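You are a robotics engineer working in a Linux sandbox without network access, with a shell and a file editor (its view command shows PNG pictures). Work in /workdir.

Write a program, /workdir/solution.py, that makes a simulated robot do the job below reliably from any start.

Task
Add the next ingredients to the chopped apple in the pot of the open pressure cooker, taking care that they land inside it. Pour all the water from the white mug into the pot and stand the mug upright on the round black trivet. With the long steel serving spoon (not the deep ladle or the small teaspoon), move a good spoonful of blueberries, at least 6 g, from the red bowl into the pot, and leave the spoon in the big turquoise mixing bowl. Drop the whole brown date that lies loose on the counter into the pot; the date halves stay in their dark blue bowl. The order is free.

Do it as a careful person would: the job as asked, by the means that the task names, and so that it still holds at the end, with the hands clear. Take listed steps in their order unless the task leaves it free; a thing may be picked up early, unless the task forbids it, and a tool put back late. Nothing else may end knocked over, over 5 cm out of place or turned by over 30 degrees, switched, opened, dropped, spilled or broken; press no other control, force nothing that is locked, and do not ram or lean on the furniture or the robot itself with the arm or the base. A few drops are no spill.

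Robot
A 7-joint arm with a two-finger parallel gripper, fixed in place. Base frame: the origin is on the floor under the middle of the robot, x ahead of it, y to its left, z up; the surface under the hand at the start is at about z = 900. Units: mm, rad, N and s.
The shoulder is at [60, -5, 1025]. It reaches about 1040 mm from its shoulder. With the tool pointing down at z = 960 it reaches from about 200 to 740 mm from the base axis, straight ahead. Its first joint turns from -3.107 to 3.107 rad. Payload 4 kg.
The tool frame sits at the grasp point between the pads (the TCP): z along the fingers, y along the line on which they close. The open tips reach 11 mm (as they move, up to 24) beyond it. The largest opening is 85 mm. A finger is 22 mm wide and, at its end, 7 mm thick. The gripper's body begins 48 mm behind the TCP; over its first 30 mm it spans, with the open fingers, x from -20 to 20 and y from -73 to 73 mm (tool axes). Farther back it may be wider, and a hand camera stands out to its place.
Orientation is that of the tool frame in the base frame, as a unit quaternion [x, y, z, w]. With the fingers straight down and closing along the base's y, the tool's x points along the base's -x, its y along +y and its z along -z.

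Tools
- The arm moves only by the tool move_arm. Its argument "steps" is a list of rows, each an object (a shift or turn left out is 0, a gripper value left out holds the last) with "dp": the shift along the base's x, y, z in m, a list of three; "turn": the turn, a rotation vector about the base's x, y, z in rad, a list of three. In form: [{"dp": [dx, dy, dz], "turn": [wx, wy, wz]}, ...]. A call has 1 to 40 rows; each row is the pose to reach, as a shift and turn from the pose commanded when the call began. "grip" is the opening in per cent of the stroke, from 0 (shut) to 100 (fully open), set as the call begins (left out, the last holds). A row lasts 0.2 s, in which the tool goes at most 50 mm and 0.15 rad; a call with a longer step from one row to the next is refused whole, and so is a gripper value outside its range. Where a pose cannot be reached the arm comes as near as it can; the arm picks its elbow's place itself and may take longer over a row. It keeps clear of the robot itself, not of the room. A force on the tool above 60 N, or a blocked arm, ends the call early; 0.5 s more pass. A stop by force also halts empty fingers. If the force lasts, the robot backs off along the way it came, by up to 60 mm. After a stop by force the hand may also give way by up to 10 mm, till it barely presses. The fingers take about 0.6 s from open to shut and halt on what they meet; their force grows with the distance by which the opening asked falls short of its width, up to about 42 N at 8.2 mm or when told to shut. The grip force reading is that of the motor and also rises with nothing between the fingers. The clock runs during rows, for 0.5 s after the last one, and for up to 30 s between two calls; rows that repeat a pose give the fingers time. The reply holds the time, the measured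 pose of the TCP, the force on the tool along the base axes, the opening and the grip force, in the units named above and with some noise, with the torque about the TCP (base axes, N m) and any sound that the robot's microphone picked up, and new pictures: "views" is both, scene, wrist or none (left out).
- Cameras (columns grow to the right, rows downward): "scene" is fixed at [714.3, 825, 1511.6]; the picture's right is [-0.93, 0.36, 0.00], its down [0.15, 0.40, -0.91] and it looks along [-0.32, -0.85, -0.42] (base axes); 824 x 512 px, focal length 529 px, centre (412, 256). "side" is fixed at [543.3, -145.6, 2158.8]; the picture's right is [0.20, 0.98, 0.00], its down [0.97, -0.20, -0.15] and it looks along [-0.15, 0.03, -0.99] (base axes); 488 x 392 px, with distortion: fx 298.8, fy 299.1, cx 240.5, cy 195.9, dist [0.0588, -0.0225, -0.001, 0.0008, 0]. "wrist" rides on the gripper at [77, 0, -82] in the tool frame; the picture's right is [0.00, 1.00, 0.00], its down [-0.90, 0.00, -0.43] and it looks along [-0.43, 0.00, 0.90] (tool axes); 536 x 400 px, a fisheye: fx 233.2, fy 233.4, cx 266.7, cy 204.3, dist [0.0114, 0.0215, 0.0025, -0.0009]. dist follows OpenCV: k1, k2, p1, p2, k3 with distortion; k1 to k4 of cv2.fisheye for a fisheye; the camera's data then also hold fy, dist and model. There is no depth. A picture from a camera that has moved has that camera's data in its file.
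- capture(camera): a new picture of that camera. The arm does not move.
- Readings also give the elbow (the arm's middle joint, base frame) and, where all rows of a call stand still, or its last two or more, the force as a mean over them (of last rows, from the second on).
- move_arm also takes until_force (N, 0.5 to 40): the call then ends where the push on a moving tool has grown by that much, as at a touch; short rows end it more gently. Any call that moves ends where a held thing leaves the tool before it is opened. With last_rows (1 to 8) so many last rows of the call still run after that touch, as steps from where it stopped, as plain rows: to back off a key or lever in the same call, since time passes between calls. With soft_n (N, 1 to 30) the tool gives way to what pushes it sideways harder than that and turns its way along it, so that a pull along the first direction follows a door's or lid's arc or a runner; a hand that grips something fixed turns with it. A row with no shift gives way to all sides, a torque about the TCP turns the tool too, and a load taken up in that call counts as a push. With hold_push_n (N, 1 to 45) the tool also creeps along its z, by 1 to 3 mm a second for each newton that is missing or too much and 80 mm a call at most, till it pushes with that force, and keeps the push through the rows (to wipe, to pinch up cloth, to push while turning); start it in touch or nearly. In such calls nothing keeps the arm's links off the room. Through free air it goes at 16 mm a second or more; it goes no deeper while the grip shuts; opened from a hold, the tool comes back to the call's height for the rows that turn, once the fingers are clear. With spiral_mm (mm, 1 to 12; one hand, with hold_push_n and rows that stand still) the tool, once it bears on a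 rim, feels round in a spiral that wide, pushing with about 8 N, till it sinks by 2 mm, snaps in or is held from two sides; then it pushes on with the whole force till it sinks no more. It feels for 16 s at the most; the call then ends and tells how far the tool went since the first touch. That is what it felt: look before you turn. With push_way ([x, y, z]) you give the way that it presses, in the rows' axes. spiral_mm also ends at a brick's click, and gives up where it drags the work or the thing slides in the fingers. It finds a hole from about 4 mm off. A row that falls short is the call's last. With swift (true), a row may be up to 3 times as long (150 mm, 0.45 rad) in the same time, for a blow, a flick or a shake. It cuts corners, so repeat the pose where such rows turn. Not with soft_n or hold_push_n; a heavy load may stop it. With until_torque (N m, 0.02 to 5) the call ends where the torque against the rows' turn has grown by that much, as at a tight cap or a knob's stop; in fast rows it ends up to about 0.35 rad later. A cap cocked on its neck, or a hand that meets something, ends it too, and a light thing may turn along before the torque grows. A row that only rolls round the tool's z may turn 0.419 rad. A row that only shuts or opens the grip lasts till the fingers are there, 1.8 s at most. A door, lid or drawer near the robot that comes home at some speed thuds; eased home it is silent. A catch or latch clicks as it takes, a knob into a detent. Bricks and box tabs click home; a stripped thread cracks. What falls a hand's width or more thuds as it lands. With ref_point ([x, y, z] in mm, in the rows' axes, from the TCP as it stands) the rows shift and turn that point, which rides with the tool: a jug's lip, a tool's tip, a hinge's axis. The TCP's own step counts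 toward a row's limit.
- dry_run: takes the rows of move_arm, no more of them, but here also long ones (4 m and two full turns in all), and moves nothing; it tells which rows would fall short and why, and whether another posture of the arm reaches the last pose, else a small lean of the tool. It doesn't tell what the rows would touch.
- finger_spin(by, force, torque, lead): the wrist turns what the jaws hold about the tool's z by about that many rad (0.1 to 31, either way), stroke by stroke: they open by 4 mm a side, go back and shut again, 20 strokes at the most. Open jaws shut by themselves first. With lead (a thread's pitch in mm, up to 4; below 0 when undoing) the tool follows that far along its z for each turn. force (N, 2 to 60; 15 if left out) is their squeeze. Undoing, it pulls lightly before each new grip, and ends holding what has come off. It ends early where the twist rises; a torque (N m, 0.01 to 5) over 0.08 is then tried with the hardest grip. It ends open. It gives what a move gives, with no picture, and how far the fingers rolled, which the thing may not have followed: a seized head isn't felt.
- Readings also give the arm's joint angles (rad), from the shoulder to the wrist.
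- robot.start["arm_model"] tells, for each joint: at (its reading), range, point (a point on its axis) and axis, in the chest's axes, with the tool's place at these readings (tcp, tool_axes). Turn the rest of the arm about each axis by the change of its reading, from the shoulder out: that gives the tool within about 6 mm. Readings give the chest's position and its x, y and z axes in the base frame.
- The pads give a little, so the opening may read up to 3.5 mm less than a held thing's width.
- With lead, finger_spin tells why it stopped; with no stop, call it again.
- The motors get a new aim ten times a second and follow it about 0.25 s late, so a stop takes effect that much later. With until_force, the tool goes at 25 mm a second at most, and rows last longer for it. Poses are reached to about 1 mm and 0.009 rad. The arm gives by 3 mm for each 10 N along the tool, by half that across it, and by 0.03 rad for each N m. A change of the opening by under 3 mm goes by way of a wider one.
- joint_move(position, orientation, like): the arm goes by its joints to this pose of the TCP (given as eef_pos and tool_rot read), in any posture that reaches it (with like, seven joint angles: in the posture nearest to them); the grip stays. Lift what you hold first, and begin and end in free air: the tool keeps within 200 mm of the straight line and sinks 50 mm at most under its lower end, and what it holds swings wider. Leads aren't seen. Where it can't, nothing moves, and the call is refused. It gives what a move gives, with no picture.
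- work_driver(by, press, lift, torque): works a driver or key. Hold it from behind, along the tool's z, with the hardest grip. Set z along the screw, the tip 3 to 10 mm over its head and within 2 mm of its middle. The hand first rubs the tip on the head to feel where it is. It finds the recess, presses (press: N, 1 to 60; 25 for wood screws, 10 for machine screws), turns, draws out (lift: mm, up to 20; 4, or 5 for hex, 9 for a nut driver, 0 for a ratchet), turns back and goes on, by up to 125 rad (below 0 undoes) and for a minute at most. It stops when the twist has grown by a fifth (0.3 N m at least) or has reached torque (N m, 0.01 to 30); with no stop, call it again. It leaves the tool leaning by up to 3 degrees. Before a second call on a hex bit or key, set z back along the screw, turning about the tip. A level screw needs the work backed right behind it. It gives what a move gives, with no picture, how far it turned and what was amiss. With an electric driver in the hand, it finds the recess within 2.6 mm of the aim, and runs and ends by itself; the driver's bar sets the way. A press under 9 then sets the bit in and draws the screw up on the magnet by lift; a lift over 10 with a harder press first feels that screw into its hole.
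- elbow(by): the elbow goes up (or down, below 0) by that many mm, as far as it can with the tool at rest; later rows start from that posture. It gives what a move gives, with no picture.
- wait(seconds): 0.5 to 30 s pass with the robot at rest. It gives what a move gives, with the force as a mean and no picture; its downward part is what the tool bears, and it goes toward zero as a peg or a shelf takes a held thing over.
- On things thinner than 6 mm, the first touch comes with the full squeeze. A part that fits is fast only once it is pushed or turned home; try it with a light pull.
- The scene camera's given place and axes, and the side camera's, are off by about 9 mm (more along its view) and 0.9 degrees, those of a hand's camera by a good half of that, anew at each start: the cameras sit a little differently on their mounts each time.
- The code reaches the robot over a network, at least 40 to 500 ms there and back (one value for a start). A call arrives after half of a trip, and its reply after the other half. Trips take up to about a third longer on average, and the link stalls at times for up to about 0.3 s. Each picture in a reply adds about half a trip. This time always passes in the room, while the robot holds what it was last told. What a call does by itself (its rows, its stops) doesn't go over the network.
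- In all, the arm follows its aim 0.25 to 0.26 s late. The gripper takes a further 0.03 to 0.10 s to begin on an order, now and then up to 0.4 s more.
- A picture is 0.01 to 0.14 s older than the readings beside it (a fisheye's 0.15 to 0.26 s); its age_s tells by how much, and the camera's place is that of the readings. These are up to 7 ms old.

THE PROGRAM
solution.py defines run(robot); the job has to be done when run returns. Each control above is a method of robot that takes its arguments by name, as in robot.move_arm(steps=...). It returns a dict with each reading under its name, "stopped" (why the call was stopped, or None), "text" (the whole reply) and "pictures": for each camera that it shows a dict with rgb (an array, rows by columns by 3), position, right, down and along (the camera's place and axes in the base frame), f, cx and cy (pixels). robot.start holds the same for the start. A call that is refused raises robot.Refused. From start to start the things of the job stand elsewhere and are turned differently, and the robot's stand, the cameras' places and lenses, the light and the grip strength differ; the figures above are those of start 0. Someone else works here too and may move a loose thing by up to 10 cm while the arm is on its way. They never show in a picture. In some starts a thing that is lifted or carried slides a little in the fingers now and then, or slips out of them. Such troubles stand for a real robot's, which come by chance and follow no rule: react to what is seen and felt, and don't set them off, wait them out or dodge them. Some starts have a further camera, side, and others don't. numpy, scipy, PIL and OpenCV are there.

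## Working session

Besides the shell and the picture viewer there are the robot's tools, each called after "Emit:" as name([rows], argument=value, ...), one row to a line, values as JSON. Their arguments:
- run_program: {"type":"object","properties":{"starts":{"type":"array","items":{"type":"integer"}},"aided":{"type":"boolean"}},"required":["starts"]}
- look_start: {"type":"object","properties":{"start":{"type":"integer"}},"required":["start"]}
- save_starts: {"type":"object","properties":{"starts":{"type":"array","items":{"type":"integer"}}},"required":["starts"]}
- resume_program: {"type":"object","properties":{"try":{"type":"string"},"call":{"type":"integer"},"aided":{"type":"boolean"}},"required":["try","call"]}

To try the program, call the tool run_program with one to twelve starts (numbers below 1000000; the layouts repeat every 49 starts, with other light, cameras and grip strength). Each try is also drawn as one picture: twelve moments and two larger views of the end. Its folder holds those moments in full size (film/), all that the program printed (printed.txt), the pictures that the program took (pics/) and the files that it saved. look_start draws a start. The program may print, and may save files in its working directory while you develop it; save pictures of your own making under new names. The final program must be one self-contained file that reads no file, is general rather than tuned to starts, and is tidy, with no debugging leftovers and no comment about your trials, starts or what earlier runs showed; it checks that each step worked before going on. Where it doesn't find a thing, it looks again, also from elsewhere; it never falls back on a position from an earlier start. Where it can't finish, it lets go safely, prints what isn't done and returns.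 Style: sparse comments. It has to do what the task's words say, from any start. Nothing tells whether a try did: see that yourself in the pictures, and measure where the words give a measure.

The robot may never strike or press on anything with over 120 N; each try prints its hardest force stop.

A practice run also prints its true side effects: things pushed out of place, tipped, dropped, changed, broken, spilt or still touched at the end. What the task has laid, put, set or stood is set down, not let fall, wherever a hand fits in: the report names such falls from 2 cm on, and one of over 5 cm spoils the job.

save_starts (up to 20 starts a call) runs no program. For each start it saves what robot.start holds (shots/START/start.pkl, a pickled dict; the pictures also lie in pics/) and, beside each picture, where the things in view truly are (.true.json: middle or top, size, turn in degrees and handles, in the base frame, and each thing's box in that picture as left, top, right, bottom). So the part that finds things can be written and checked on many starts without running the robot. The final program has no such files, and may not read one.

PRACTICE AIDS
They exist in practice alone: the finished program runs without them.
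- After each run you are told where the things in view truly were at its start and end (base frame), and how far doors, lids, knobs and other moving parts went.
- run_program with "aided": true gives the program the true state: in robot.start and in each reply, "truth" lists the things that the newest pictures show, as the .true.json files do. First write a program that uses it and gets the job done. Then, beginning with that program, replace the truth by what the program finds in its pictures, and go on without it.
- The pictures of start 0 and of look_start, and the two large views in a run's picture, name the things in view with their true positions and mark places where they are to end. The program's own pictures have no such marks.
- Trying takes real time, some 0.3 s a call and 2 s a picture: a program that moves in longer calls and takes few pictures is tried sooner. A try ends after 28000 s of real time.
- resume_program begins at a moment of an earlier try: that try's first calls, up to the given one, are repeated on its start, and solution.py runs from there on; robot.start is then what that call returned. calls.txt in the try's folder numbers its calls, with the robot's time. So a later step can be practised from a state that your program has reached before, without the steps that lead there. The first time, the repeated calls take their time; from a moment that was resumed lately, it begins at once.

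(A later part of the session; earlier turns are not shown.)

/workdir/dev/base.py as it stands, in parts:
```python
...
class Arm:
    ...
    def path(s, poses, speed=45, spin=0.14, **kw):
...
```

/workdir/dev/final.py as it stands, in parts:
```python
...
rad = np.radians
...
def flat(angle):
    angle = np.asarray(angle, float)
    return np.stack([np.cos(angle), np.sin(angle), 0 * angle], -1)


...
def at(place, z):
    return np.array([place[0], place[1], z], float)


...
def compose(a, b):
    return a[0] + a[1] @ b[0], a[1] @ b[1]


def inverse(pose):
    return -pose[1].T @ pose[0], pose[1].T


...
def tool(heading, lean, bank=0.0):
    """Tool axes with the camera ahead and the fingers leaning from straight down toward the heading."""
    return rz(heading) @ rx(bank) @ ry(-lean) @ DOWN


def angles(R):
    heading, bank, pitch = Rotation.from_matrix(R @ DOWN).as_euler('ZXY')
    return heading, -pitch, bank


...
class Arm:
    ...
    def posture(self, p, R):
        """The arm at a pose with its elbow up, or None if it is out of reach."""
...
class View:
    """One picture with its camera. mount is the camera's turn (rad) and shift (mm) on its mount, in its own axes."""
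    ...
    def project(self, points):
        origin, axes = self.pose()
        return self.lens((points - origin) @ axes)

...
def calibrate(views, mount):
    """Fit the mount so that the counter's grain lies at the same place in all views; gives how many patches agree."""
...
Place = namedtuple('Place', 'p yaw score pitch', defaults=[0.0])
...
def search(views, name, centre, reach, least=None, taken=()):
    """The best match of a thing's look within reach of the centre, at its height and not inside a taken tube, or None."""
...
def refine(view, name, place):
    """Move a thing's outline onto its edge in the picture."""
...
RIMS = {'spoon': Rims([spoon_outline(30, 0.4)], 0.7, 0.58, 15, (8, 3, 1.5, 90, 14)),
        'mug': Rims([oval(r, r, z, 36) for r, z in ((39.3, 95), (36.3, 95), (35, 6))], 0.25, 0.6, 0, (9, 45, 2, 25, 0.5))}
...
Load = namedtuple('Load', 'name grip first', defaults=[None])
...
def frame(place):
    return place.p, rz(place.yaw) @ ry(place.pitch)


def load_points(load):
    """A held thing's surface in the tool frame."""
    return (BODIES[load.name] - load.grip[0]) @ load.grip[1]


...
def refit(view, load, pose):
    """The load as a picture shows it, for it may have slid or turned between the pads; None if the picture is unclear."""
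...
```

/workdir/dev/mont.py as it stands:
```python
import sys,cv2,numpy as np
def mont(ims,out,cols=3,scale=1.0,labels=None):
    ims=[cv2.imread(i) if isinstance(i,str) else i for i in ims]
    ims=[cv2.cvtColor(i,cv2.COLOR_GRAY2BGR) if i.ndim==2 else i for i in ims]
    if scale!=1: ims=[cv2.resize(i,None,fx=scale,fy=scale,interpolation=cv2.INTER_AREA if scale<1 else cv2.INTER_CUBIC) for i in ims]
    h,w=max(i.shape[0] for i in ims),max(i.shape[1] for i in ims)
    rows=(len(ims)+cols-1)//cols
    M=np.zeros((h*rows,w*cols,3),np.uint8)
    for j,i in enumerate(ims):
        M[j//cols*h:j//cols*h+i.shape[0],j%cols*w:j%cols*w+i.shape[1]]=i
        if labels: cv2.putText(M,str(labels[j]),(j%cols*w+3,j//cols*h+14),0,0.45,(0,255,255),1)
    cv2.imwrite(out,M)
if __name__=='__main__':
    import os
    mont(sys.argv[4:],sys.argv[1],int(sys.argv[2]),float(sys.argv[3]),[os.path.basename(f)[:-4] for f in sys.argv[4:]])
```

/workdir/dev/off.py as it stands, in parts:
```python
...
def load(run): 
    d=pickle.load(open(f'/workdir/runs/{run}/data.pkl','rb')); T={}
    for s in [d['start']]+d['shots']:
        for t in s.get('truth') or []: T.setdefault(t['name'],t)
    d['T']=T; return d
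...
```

View /workdir/runs/042_start43/film.png

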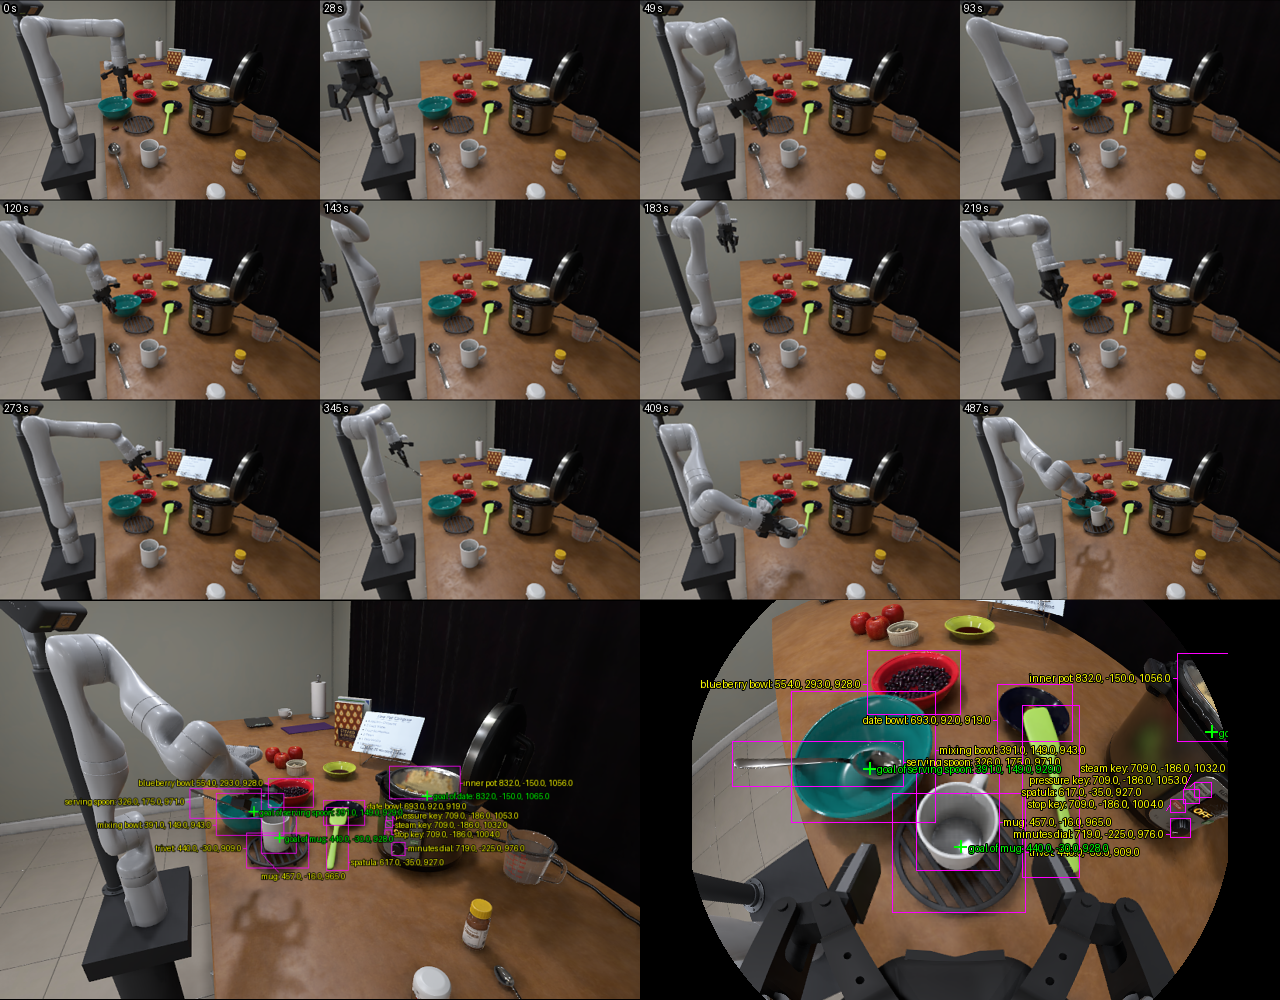

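```bash
cd /workdir && ls shots | head -80 | tr '\n' ' '; cat > /tmp/chk.py <<'E'
import sys,pickle,glob,numpy as np
sys.path.insert(0,'/workdir/dev')
import final as S
class R: pass
r=R(); r.start=pickle.load(open(sorted(glob.glob('/workdir/shots/*/start.pkl'))[0],'rb'))
arm=S.Arm(r)
print(arm.limits.round(2), arm.shoulder, arm.links)
for name in ('LOOK_ROUND','LOOK_AGAIN'):
  for az,radius,h,hd,lean in getattr(S,name):
    pose=S.at(arm.shoulder+radius*S.flat(S.rad(az)),900+h),S.tool(S.rad(az+hd),S.rad(lean))
    P=arm.posture(*pose)
    print(name,az,radius,h,lean,P.q.round(2),round(P.margin,3),round(P.bend,2))
E
python3 /tmp/chk.py
```

```text
0 1 10 11 12 13 14 15 16 17 18 19 2 20 21 22 23 24 25 26 27 28 29 3 30 31 32 33 34 35 36 37 38 4 5 6 7 8 9 [[-3.05  3.05]
 [-0.65  2.2 ]
 [-3.05  3.05]
 [ 0.03  2.53]
 [-3.05  3.05]
 [-2.04  2.04]
 [-3.05  3.05]] [6.0000e+01 1.0000e-01 1.0249e+03] [420.80504987 314.46966467 309.50001616]
LOOK_ROUND 60 400 350 20 [ 1.05 -0.01  0.    1.28 -0.    1.53  0.  ] 0.513 1.53
LOOK_ROUND 25 400 350 20 [ 0.44 -0.01  0.    1.28 -0.    1.53  0.  ] 0.513 1.53
LOOK_ROUND -10 400 350 20 [-0.17 -0.01  0.    1.28 -0.    1.53  0.  ] 0.513 1.53
LOOK_ROUND -45 400 350 20 [-0.79 -0.01  0.    1.28  0.    1.53  0.  ] 0.513 1.53
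LOOK_ROUND -80 400 350 20 [-1.4  -0.01  0.    1.28  0.    1.53  0.  ] 0.513 1.53
LOOK_ROUND -45 400 350 50 [-0.79 -0.36  0.    1.84  0.    0.8   0.  ] 0.285 0.8
LOOK_ROUND 0 400 350 50 [ 0.   -0.36  0.    1.84 -0.    0.8   0.  ] 0.285 0.8
LOOK_ROUND 45 400 350 50 [ 0.79 -0.36  0.    1.84 -0.    0.8   0.  ] 0.285 0.8
LOOK_AGAIN -100 340 400 5 [-1.75  0.11  0.    0.91  0.    2.04  0.  ] 0.006 2.04
LOOK_AGAIN -60 340 400 5 [-1.05  0.11  0.    0.91  0.    2.04  0.  ] 0.006 2.04
LOOK_AGAIN -20 340 400 5 [-0.35  0.11  0.    0.91  0.    2.04  0.  ] 0.006 2.04
LOOK_AGAIN 20 340 400 5 [ 0.35  0.11  0.    0.91 -0.    2.04  0.  ] 0.006 2.04
LOOK_AGAIN 60 340 400 5 [ 1.05  0.11  0.    0.91 -0.    2.04  0.  ] 0.006 2.04
LOOK_AGAIN 55 380 420 42 [ 0.96 -0.28  0.    1.46 -0.    1.23  0.  ] 0.367 1.23
LOOK_AGAIN 15 380 420 42 [ 0.26 -0.28  0.    1.46  0.    1.23  0.  ] 0.367 1.23
LOOK_AGAIN -25 380 420 42 [-0.44 -0.28  0.    1.46 -0.    1.23  0.  ] 0.367 1.23
LOOK_AGAIN -70 380 420 42 [-1.22 -0.28  0.    1.46 -0.    1.23  0.  ] 0.367 1.23
```

View /workdir/v/all42.png

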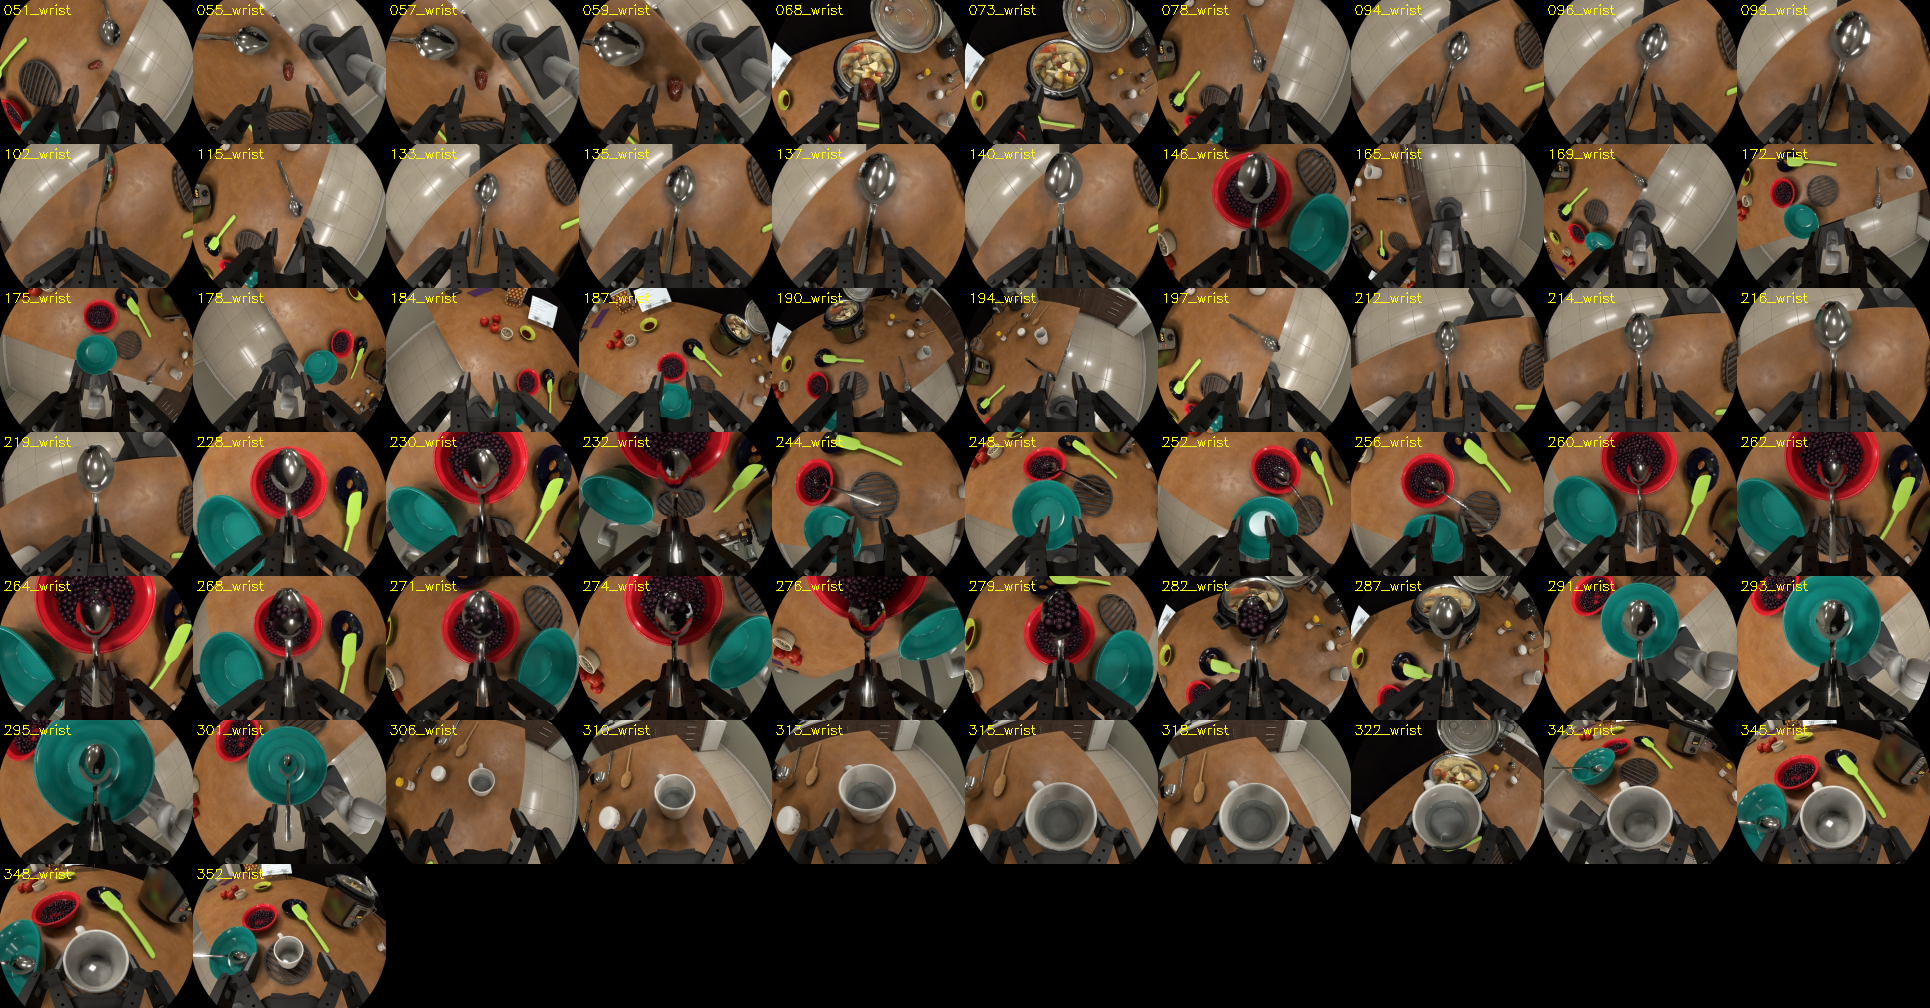

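View /workdir/v/all48.png

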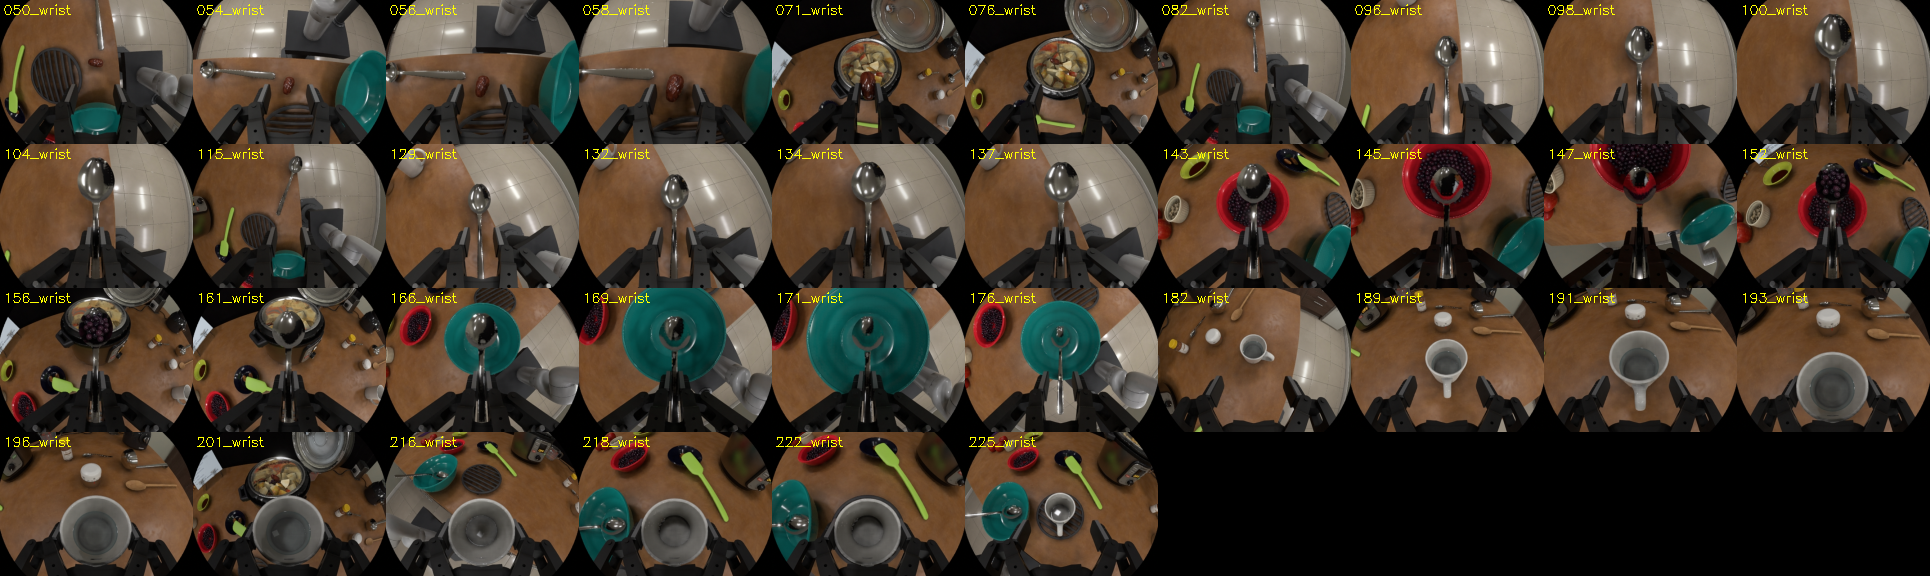

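```bash
cd /workdir && python3 dev/mont.py v/b.png 3 1.1 runs/042_start48/pics/{082,100,104,115,134,137}_wrist.png; cat dev/simall.sh; ls dev; ls shots/0; python3 -c "
import json;d=json.load(open('shots/0/pics/000_side.true.json'));print(d if not isinstance(d,list) else d[:8])" | cut -c1-1500
```

```text
# simall.sh seed
cd /workdir; export OMP_NUM_THREADS=1 OPENBLAS_NUM_THREADS=1
python3 dev/sim.py 0 19 ${1:-0} > /tmp/sa.txt 2>&1 & python3 dev/sim.py 20 38 ${1:-0} > /tmp/sb.txt 2>&1; wait; cat /tmp/sa.txt /tmp/sb.txt | grep -v "^Trouble" | sed -E 's/ +/ /g' > /tmp/sim_${1:-0}.txt
acc.pkl
anom.py
b1.py
b2.py
b3.py
base.py
berries.pkl
c1.py
c10.py
c2.py
c3.py
c4.py
c5.py
c6.py
c7.py
c8.py
c9.py
d1.py
d2.py
dbg.py
el.py
f1.py
f2.py
f3.py
f4.py
f5.py
final.py
final.sh
g.py
h1.py
h10.py
h11.py
h12.py
h2.py
h3.py
h4.py
h5.py
h6.py
h7.py
h8.py
h9.py
kin.py
lay.py
lg.sh
look.py
look2.py
m5.pkl
mk.sh
mkfall.py
mkrock.py
mont.py
mounts.pkl
off.py
old
p0.py
p1.py
p2.py
p3.py
p4.py
p5.py
q1.py
r1.py
r2.py
r3.py
s1.py
s2.py
s3.py
s4.py
s5.py
s6.py
sc.py
sc2.py
sh.py
sim.py
simall.sh
spoononly.py
summ.py
t1.py
t2.py
t3.py
t4.py
t5.py
t6.py
x23.py
zoom.py
pics
start.pkl
{'time_s': 0.0, 'things': [{'name': 'mug', 'centre': [292.0, -472.0, 947.0], 'size': [116.0, 78.0, 95.0], 'yaw': -175.0, 'tilt': 0, 'foot_top_z': [900.0, 995.0], 'handles': [[239.0, -476.0, 955.0]], 'box': [138, 181, 163, 210]}, {'name': 'inner pot', 'centre': [782.0, -150.0, 1056.0], 'size': [199.0, 199.0, 137.0], 'yaw': -57.0, 'tilt': 0, 'foot_top_z': [988.0, 1125.0], 'box': [224, 280, 284, 344]}, {'name': 'trivet', 'centre': [390.0, -30.0, 909.0], 'size': [180.0, 180.0, 18.0], 'yaw': -90.0, 'tilt': 0, 'foot_top_z': [900.0, 918.0], 'box': [260, 181, 281, 214]}, {'name': 'serving spoon', 'centre': [270.0, -250.0, 911.0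], 'size': [268.0, 57.0, 21.0], 'yaw': -90.0, 'tilt': 0, 'foot_top_z': [900.0, 922.0], 'handles': [[270.0, -213.0, 910.0]], 'box': [172, 174, 234, 193]}, {'name': 'blueberry bowl', 'centre': [493.0, 284.0, 928.0], 'size': [177.0, 174.0, 55.0], 'yaw': -93.0, 'tilt': 0, 'foot_top_z': [900.0, 955.0], 'box': [319, 185, 364, 228]}, {'name': 'mixing bowl', 'centre': [280.0, 140.0, 943.0], 'size': [212.0, 209.0, 86.0], 'yaw': -90.0, 'tilt': 0, 'foot_top_z': [900.0, 986.0], 'box': [272, 136, 322, 187]}, {'name': 'date', 'centre': [344.0, -203.0, 910.0], 'size': [42.0, 25.0, 19.0], 'yaw': 154.0, 'tilt': 0, 'foot_top_z': [900.0, 919.0], 'box': [215, 191, 221, 201]}, {'name': 'pressure key', 'centre': [659.0, -186.0, 1053.0], 'handles': [[658.0, -187.0, 1053.0]], 'moves': 'slides', 'axis': [0.96, 0.28, 0.0], 'now': -0.0, 'shut_open': [0.0, 2.0]}, {'name': 'steam key', 'ce
```

View /workdir/v/b.png

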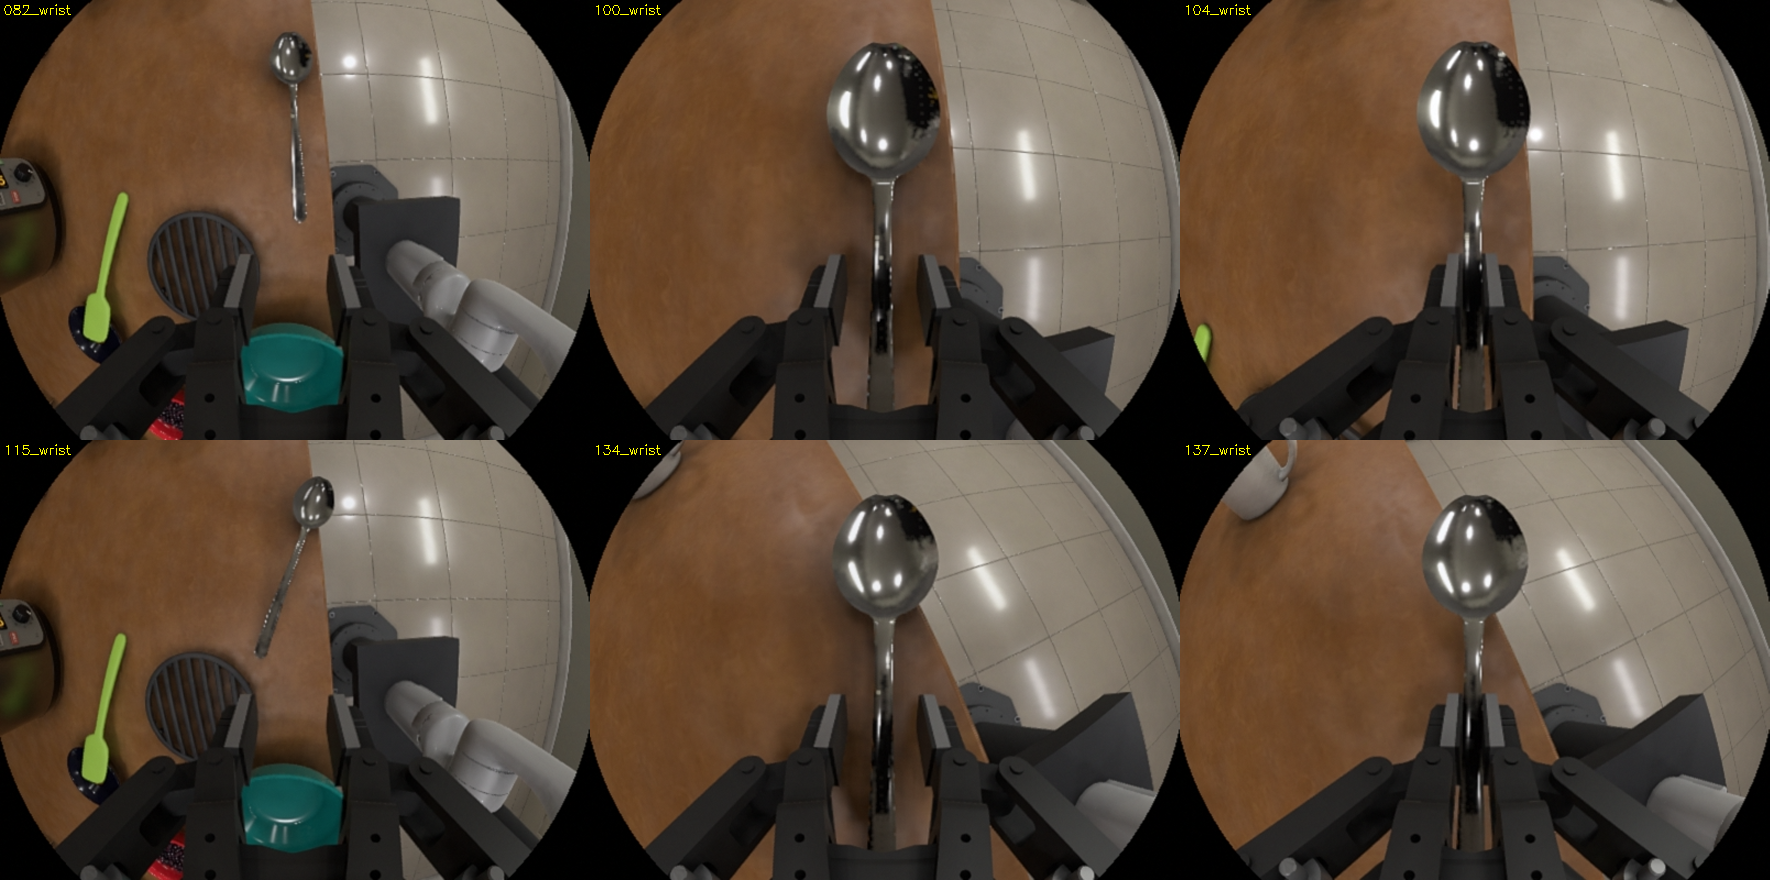

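```bash
cd /workdir && cat > dev/rep.py <<'E'
import sys,pickle,glob,json,numpy as np,cv2
sys.path.insert(0,'/workdir/dev')
import final as S
from PIL import Image
def pic(f):
    d=json.load(open(f[:-4]+'.json')); d={k:(np.array(v) if isinstance(v,list) else v) for k,v in d.items()}
    d['rgb']=np.array(Image.open(f).convert('RGB')); return d
def files(run): return sorted(glob.glob(f'/workdir/runs/{run}/pics/*_wrist.png'))
def mount_of(run):
    m=np.zeros(6); V=[S.View(pic(f),m) for f in files(run)[1:12]]
    n=S.calibrate(V,m); return m,n
def toolpose(d):
    A=np.column_stack([d['right'],d['down'],d['along']])
    R=A@np.linalg.inv(S.CAMERA_AXES); R=S.Rotation.from_matrix(R).as_matrix()
    return d['position']-R@S.CAMERA_AT,R
def get(run,n): return pic(f'/workdir/runs/{run}/pics/{n:03d}_wrist.png')
E
cat > /tmp/r48.py <<'E'
import sys; sys.path.insert(0,'/workdir/dev')
from rep import *
from mont import mont
run='042_start48'
m,n=mount_of(run); print(m.round(4),n)
ims=[]
for a,b,c in [(100,104,[283,-272,-92]),(134,137,[283,-272,-116])]:
    d=get(run,a); v=S.View(d,m,34)
    pl=S.search([v],'spoon',np.array([c[0],c[1],900.]),60) or S.Place(np.array([c[0],c[1],900.]),S.rad(c[2]),0)
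    pl=S.refine(v,'spoon',S.refine(v,'spoon',pl)); print(pl.p,np.degrees(pl.yaw),pl.score)
    p,R=S.compose(S.inverse(S.frame(pl)),toolpose(d)); h,lean,_=S.angles(R); print(p,np.degrees([h,lean]))
    grip=S.at([p[0],0],p[2]),S.tool(0,lean)
    load=S.Load('spoon',grip,grip)
    e=get(run,b); w=S.View(e,m,9,[S.load_points(load)])
    new=S.refit(w,load,toolpose(e))
    print('refit',new and (new.grip[0].round(1),np.degrees(S.angles(new.grip[1])).round(1), np.linalg.norm(S.load_points(new)-S.load_points(load),axis=1).max()))
    im=cv2.resize(e['rgb'][20:200,177:357,::-1],None,fx=5,fy=5,interpolation=cv2.INTER_CUBIC)
    for L,col in ((load,(0,255,0)),(new,(0,0,255))):
        if L:
            P=S.compose(toolpose(e),S.inverse(L.grip))
            for q in w.project(P[0]+S.RIMS['spoon'].outlines[0][0]@P[1].T):
                cv2.circle(im,(int((q[0]-177+.5)*5),int((q[1]-20+.5)*5)),2,col,-1)
    ims.append(im)
mont(ims,'/workdir/v/b.png',2)
E
python3 /tmp/r48.py; sed -n 75,100p runs/042_start48/calls.txt | tr '\n' ';'
```

```text
[-8.8000e-03  6.3000e-03 -5.5000e-03  5.4930e-01  2.4158e+00  5.8736e+00] 1155
[ 282.08206552 -272.48234232  900.        ] 268.4910316962625 0.6199368834495544
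[-0.72343863  0.86734945 29.39403701] [-0.12977518 29.98517275]
refit (array([-2. , -3.8, 29. ]), array([ 2.2, 34.2, 14.5]), np.float64(14.23910601511825))
[ 286.66681193 -272.15602026  900.        ] -113.45265409483184 0.40097352862358093
[-3.17530703  1.12963057 29.61899274] [ 0.17799793 35.16330045]
refit (array([-3.5,  0.9, 29.6]), array([-0. , 35.1,  0. ]), np.float64(1.0410268797250508))
75 157.1 s move_arm;76 157.2 s capture;77 159.6 s move_arm;78 159.7 s capture;79 162.3 s move_arm;80 162.4 s capture;81 163.8 s move_arm;82 165.8 s move_arm;83 166.0 s capture;84 168.7 s move_arm;85 170.2 s move_arm;86 171.4 s wait;87 172.4 s move_arm;88 175.3 s move_arm;89 176.1 s move_arm;90 178.9 s joint_move;91 180.2 s joint_move;92 181.7 s move_arm;93 181.8 s capture;94 184.2 s move_arm;95 188.2 s joint_move;96 190.1 s move_arm;97 193.5 s move_arm;98 194.7 s wait;99 196.8 s move_arm;100 198.0 s move_arm;
```

View /workdir/v/b.png

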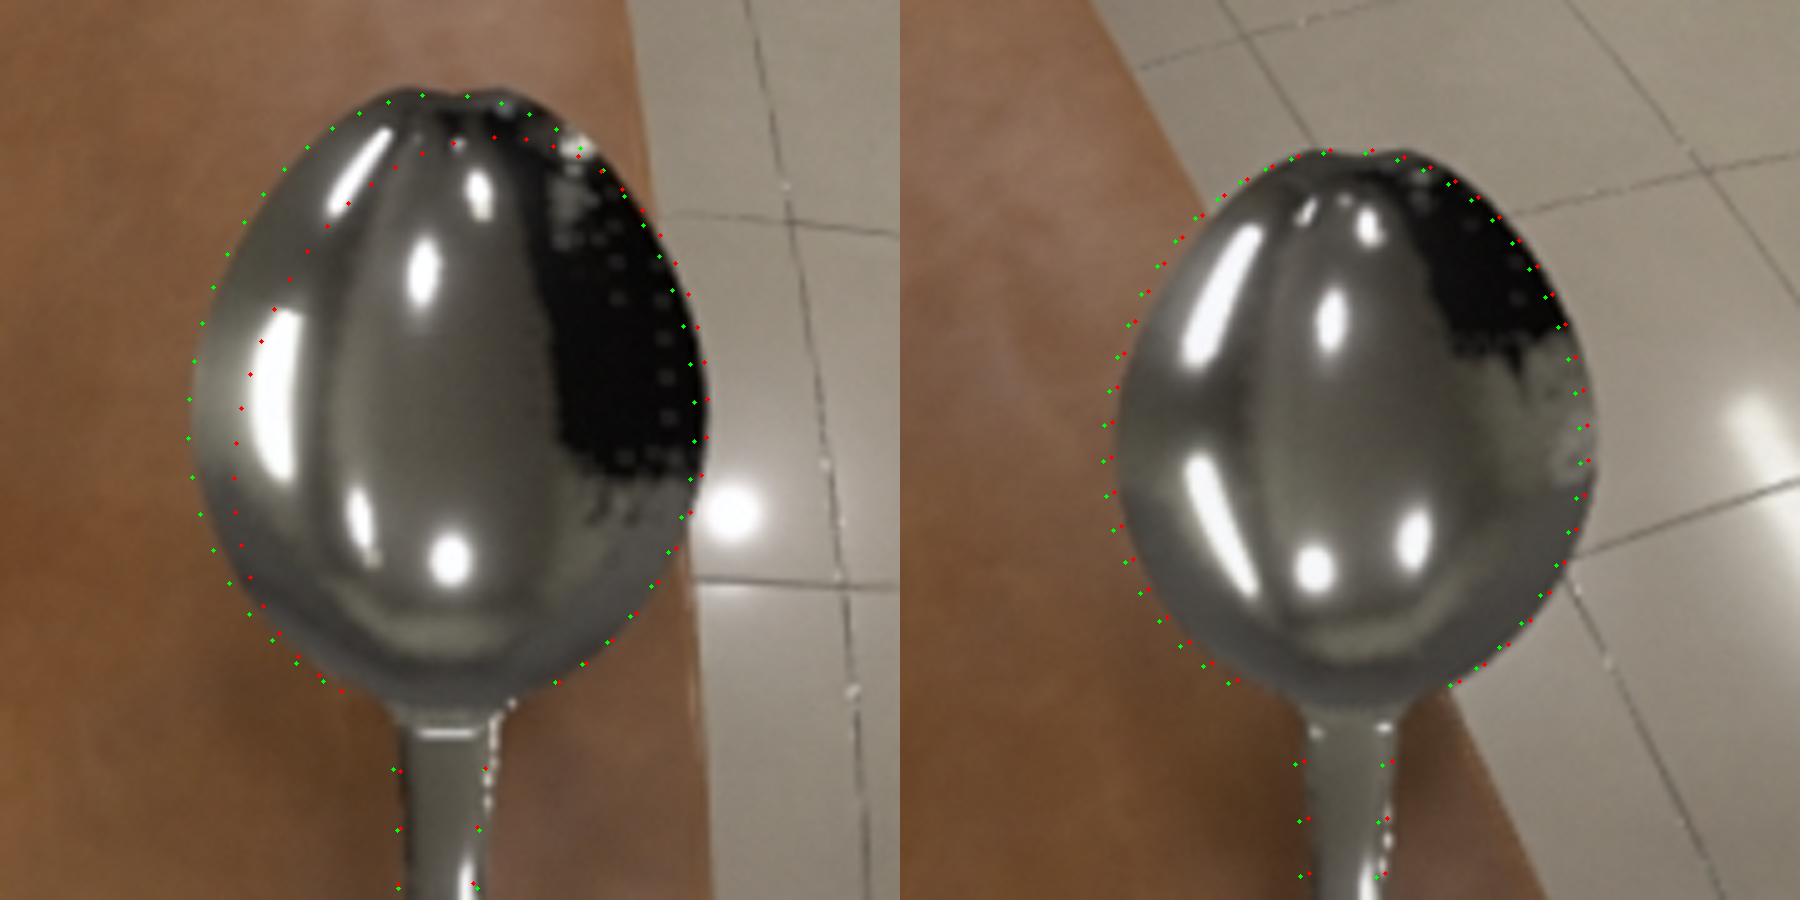

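```bash
cd /workdir; cat dev/dbg.py; grep -l refit dev/*.py; ls runs | tr '\n' ' '
```

```text
import pickle, time
class Spy:
    """dev only: logs every call"""
    def __init__(s, robot):
        s._r = robot; s.start = robot.start; s.Refused = robot.Refused; s.log = []; s.shots = []; s.tag = ''; s.last = robot.start
        s.truth = {}
        for t in robot.start.get('truth') or []: s.truth[t['name']] = t
    def __getattr__(s, name):
        def call(**kw):
            try: r = getattr(s._r, name)(**kw)
            except s.Refused as e: s.say('REFUSED', name, e); raise
            for t in r.get('truth') or []: s.truth[t['name']] = t
            if 'eef_pos' in r: s.last = r
            s.log.append((name, s.tag, kw, {k: v for k, v in r.items() if k not in ('pictures', 'truth')}))
            for c, pic in (r.get('pictures') or {}).items():
                s.shots.append(dict(pic, cam=c, tag=s.tag, call=len(s.log), eef=s.last['eef_pos'], quat=s.last['tool_rot'], width=s.last['width'], truth=r.get('truth')))
            if name == 'dry_run': s.say('  dry', r['text'])
            if name not in ('capture', 'dry_run'):
                extra = [l for l in r['text'].split('\n') if l.split(':')[0] not in ('time_s','eef_pos','tool_rot','wrist_force','moment','width','finger_force','joint angles','elbow','chest position','chest axes','mean force',"joints allow a turn about the tool's z of")]
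                h, l, b = np.degrees(angles(Rotation.from_quat(r['tool_rot']).as_matrix()))
                s.say('  #%d %s t%.0f p%s h%.0f l%.0f b%.0f F%s M%s w%s f%s q%s %s' % (len(s.log), name[:4], r['time_s'], r['eef_pos'], h, l, b, r['wrist_force'], r['moment'], r['width'], r['finger_force'], np.round(r['joint angles'], 1).tolist(), ' | '.join(extra)))
            return r
        return call
    def say(s, *a):
        with open('log.txt', 'a') as f: print(*a, file=f)
    def save(s):
        st = dict(s.start)
        pickle.dump(dict(shots=s.shots, log=s.log, start=st), open('data.pkl', 'wb'))
    def seen(s, name, place):
        tn = {'spoon': 'serving spoon', 'red bowl': 'blueberry bowl', 'pot': 'inner pot'}.get(name, name); t = s.truth.get(tn); e = ''
        if t:
            c = at(t['centre'], 0) - (19 * flat(rad(t['yaw'])) if name == 'mug' else 0)
            e = 'err %s dyaw %.0f' % ((place.p - c)[:2].round(1), np.degrees(wrap(place.yaw - rad(t['yaw']))))
        s.say('SEEN', s.tag, name, place.p.round(1), 'yaw %.0f score %.2f' % (np.degrees(place.yaw), place.score), e)
    def note(s, cook):
        if cook.load: s.shots[-1].update(grip=tuple(cook.load.grip), load=cook.load.name)
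        s.shots[-1]['mount'] = cook.mount.copy(); s.shots[-1]['places'] = {n: tuple(p) for n, p in cook.room.places.items()}
    def held(s, old, new, pose, score):
        slide = np.linalg.norm(load_points(new) - load_points(old), axis=1).max()
        t = s.truth.get({'spoon': 'serving spoon'}.get(old.name, old.name)); e = ''
        for load in (old, new):
            p, R = compose(pose, inverse(load.grip)); c = p + R @ ([19, 0, 47.5] if load.name == 'mug' else [0, 0, 10.8])
            if t: e += ' | %s dtilt %.0f' % ((np.array(t['centre']) - c).round(0), t['tilt'] - np.degrees(np.arccos(R[2, 2])))
        s.shots[-1]['fit'] = tuple(new.grip)
        s.say('HELD', s.tag, old.name, 'score %.2f slide %.1f' % (score, slide), e)
dev/final.py
dev/h11.py
dev/h12.py
dev/h3.py
dev/p4.py
dev/p5.py
dev/r2.py
dev/s4.py
003_start0 004_start0 004_start14 004_start2 004_start27 004_start31 004_start37 004_start5 004_start6 004_start7 004_start9 005_start10 006_start7 007_start7 008_start0 009_start9 010_start9 011_start9 012_start0 012_start4 013_start4 014_start12 014_start3 014_start6 014_start8 015_start12 016_start12 016_start23 016_start6 017_start1 017_start10 017_start11 017_start13 017_start2 017_start5 018_start10 018_start13 018_start2 019_start16 019_start2 019_start22 019_start27 019_start37 019_start6 020_start27 021_start27 022_start27 023_start15 023_start17 023_start18 023_start19 023_start20 023_start3 023_start4 023_start8 024_start17 024_start21 024_start23 024_start24 024_start25 024_start26 024_start27 024_start28 025_start23 026_start23 027_start21 028_start26 029_start29 029_start30 029_start32 029_start33 029_start34 029_start35 029_start36 029_start38 030_start49 030_start56 030_start58 030_start61 030_start63 030_start78 030_start80 030_start85 031_start80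 032_start80 033_start80 034_start80 035_start49 036_start49 037_start49 038_start49 039_start49 040_start52 040_start66 040_start68 040_start72 040_start76 040_start86 041_start39 041_start40 041_start41 042_start42 042_start43 042_start44 042_start45 042_start46 042_start47 042_start48 
```

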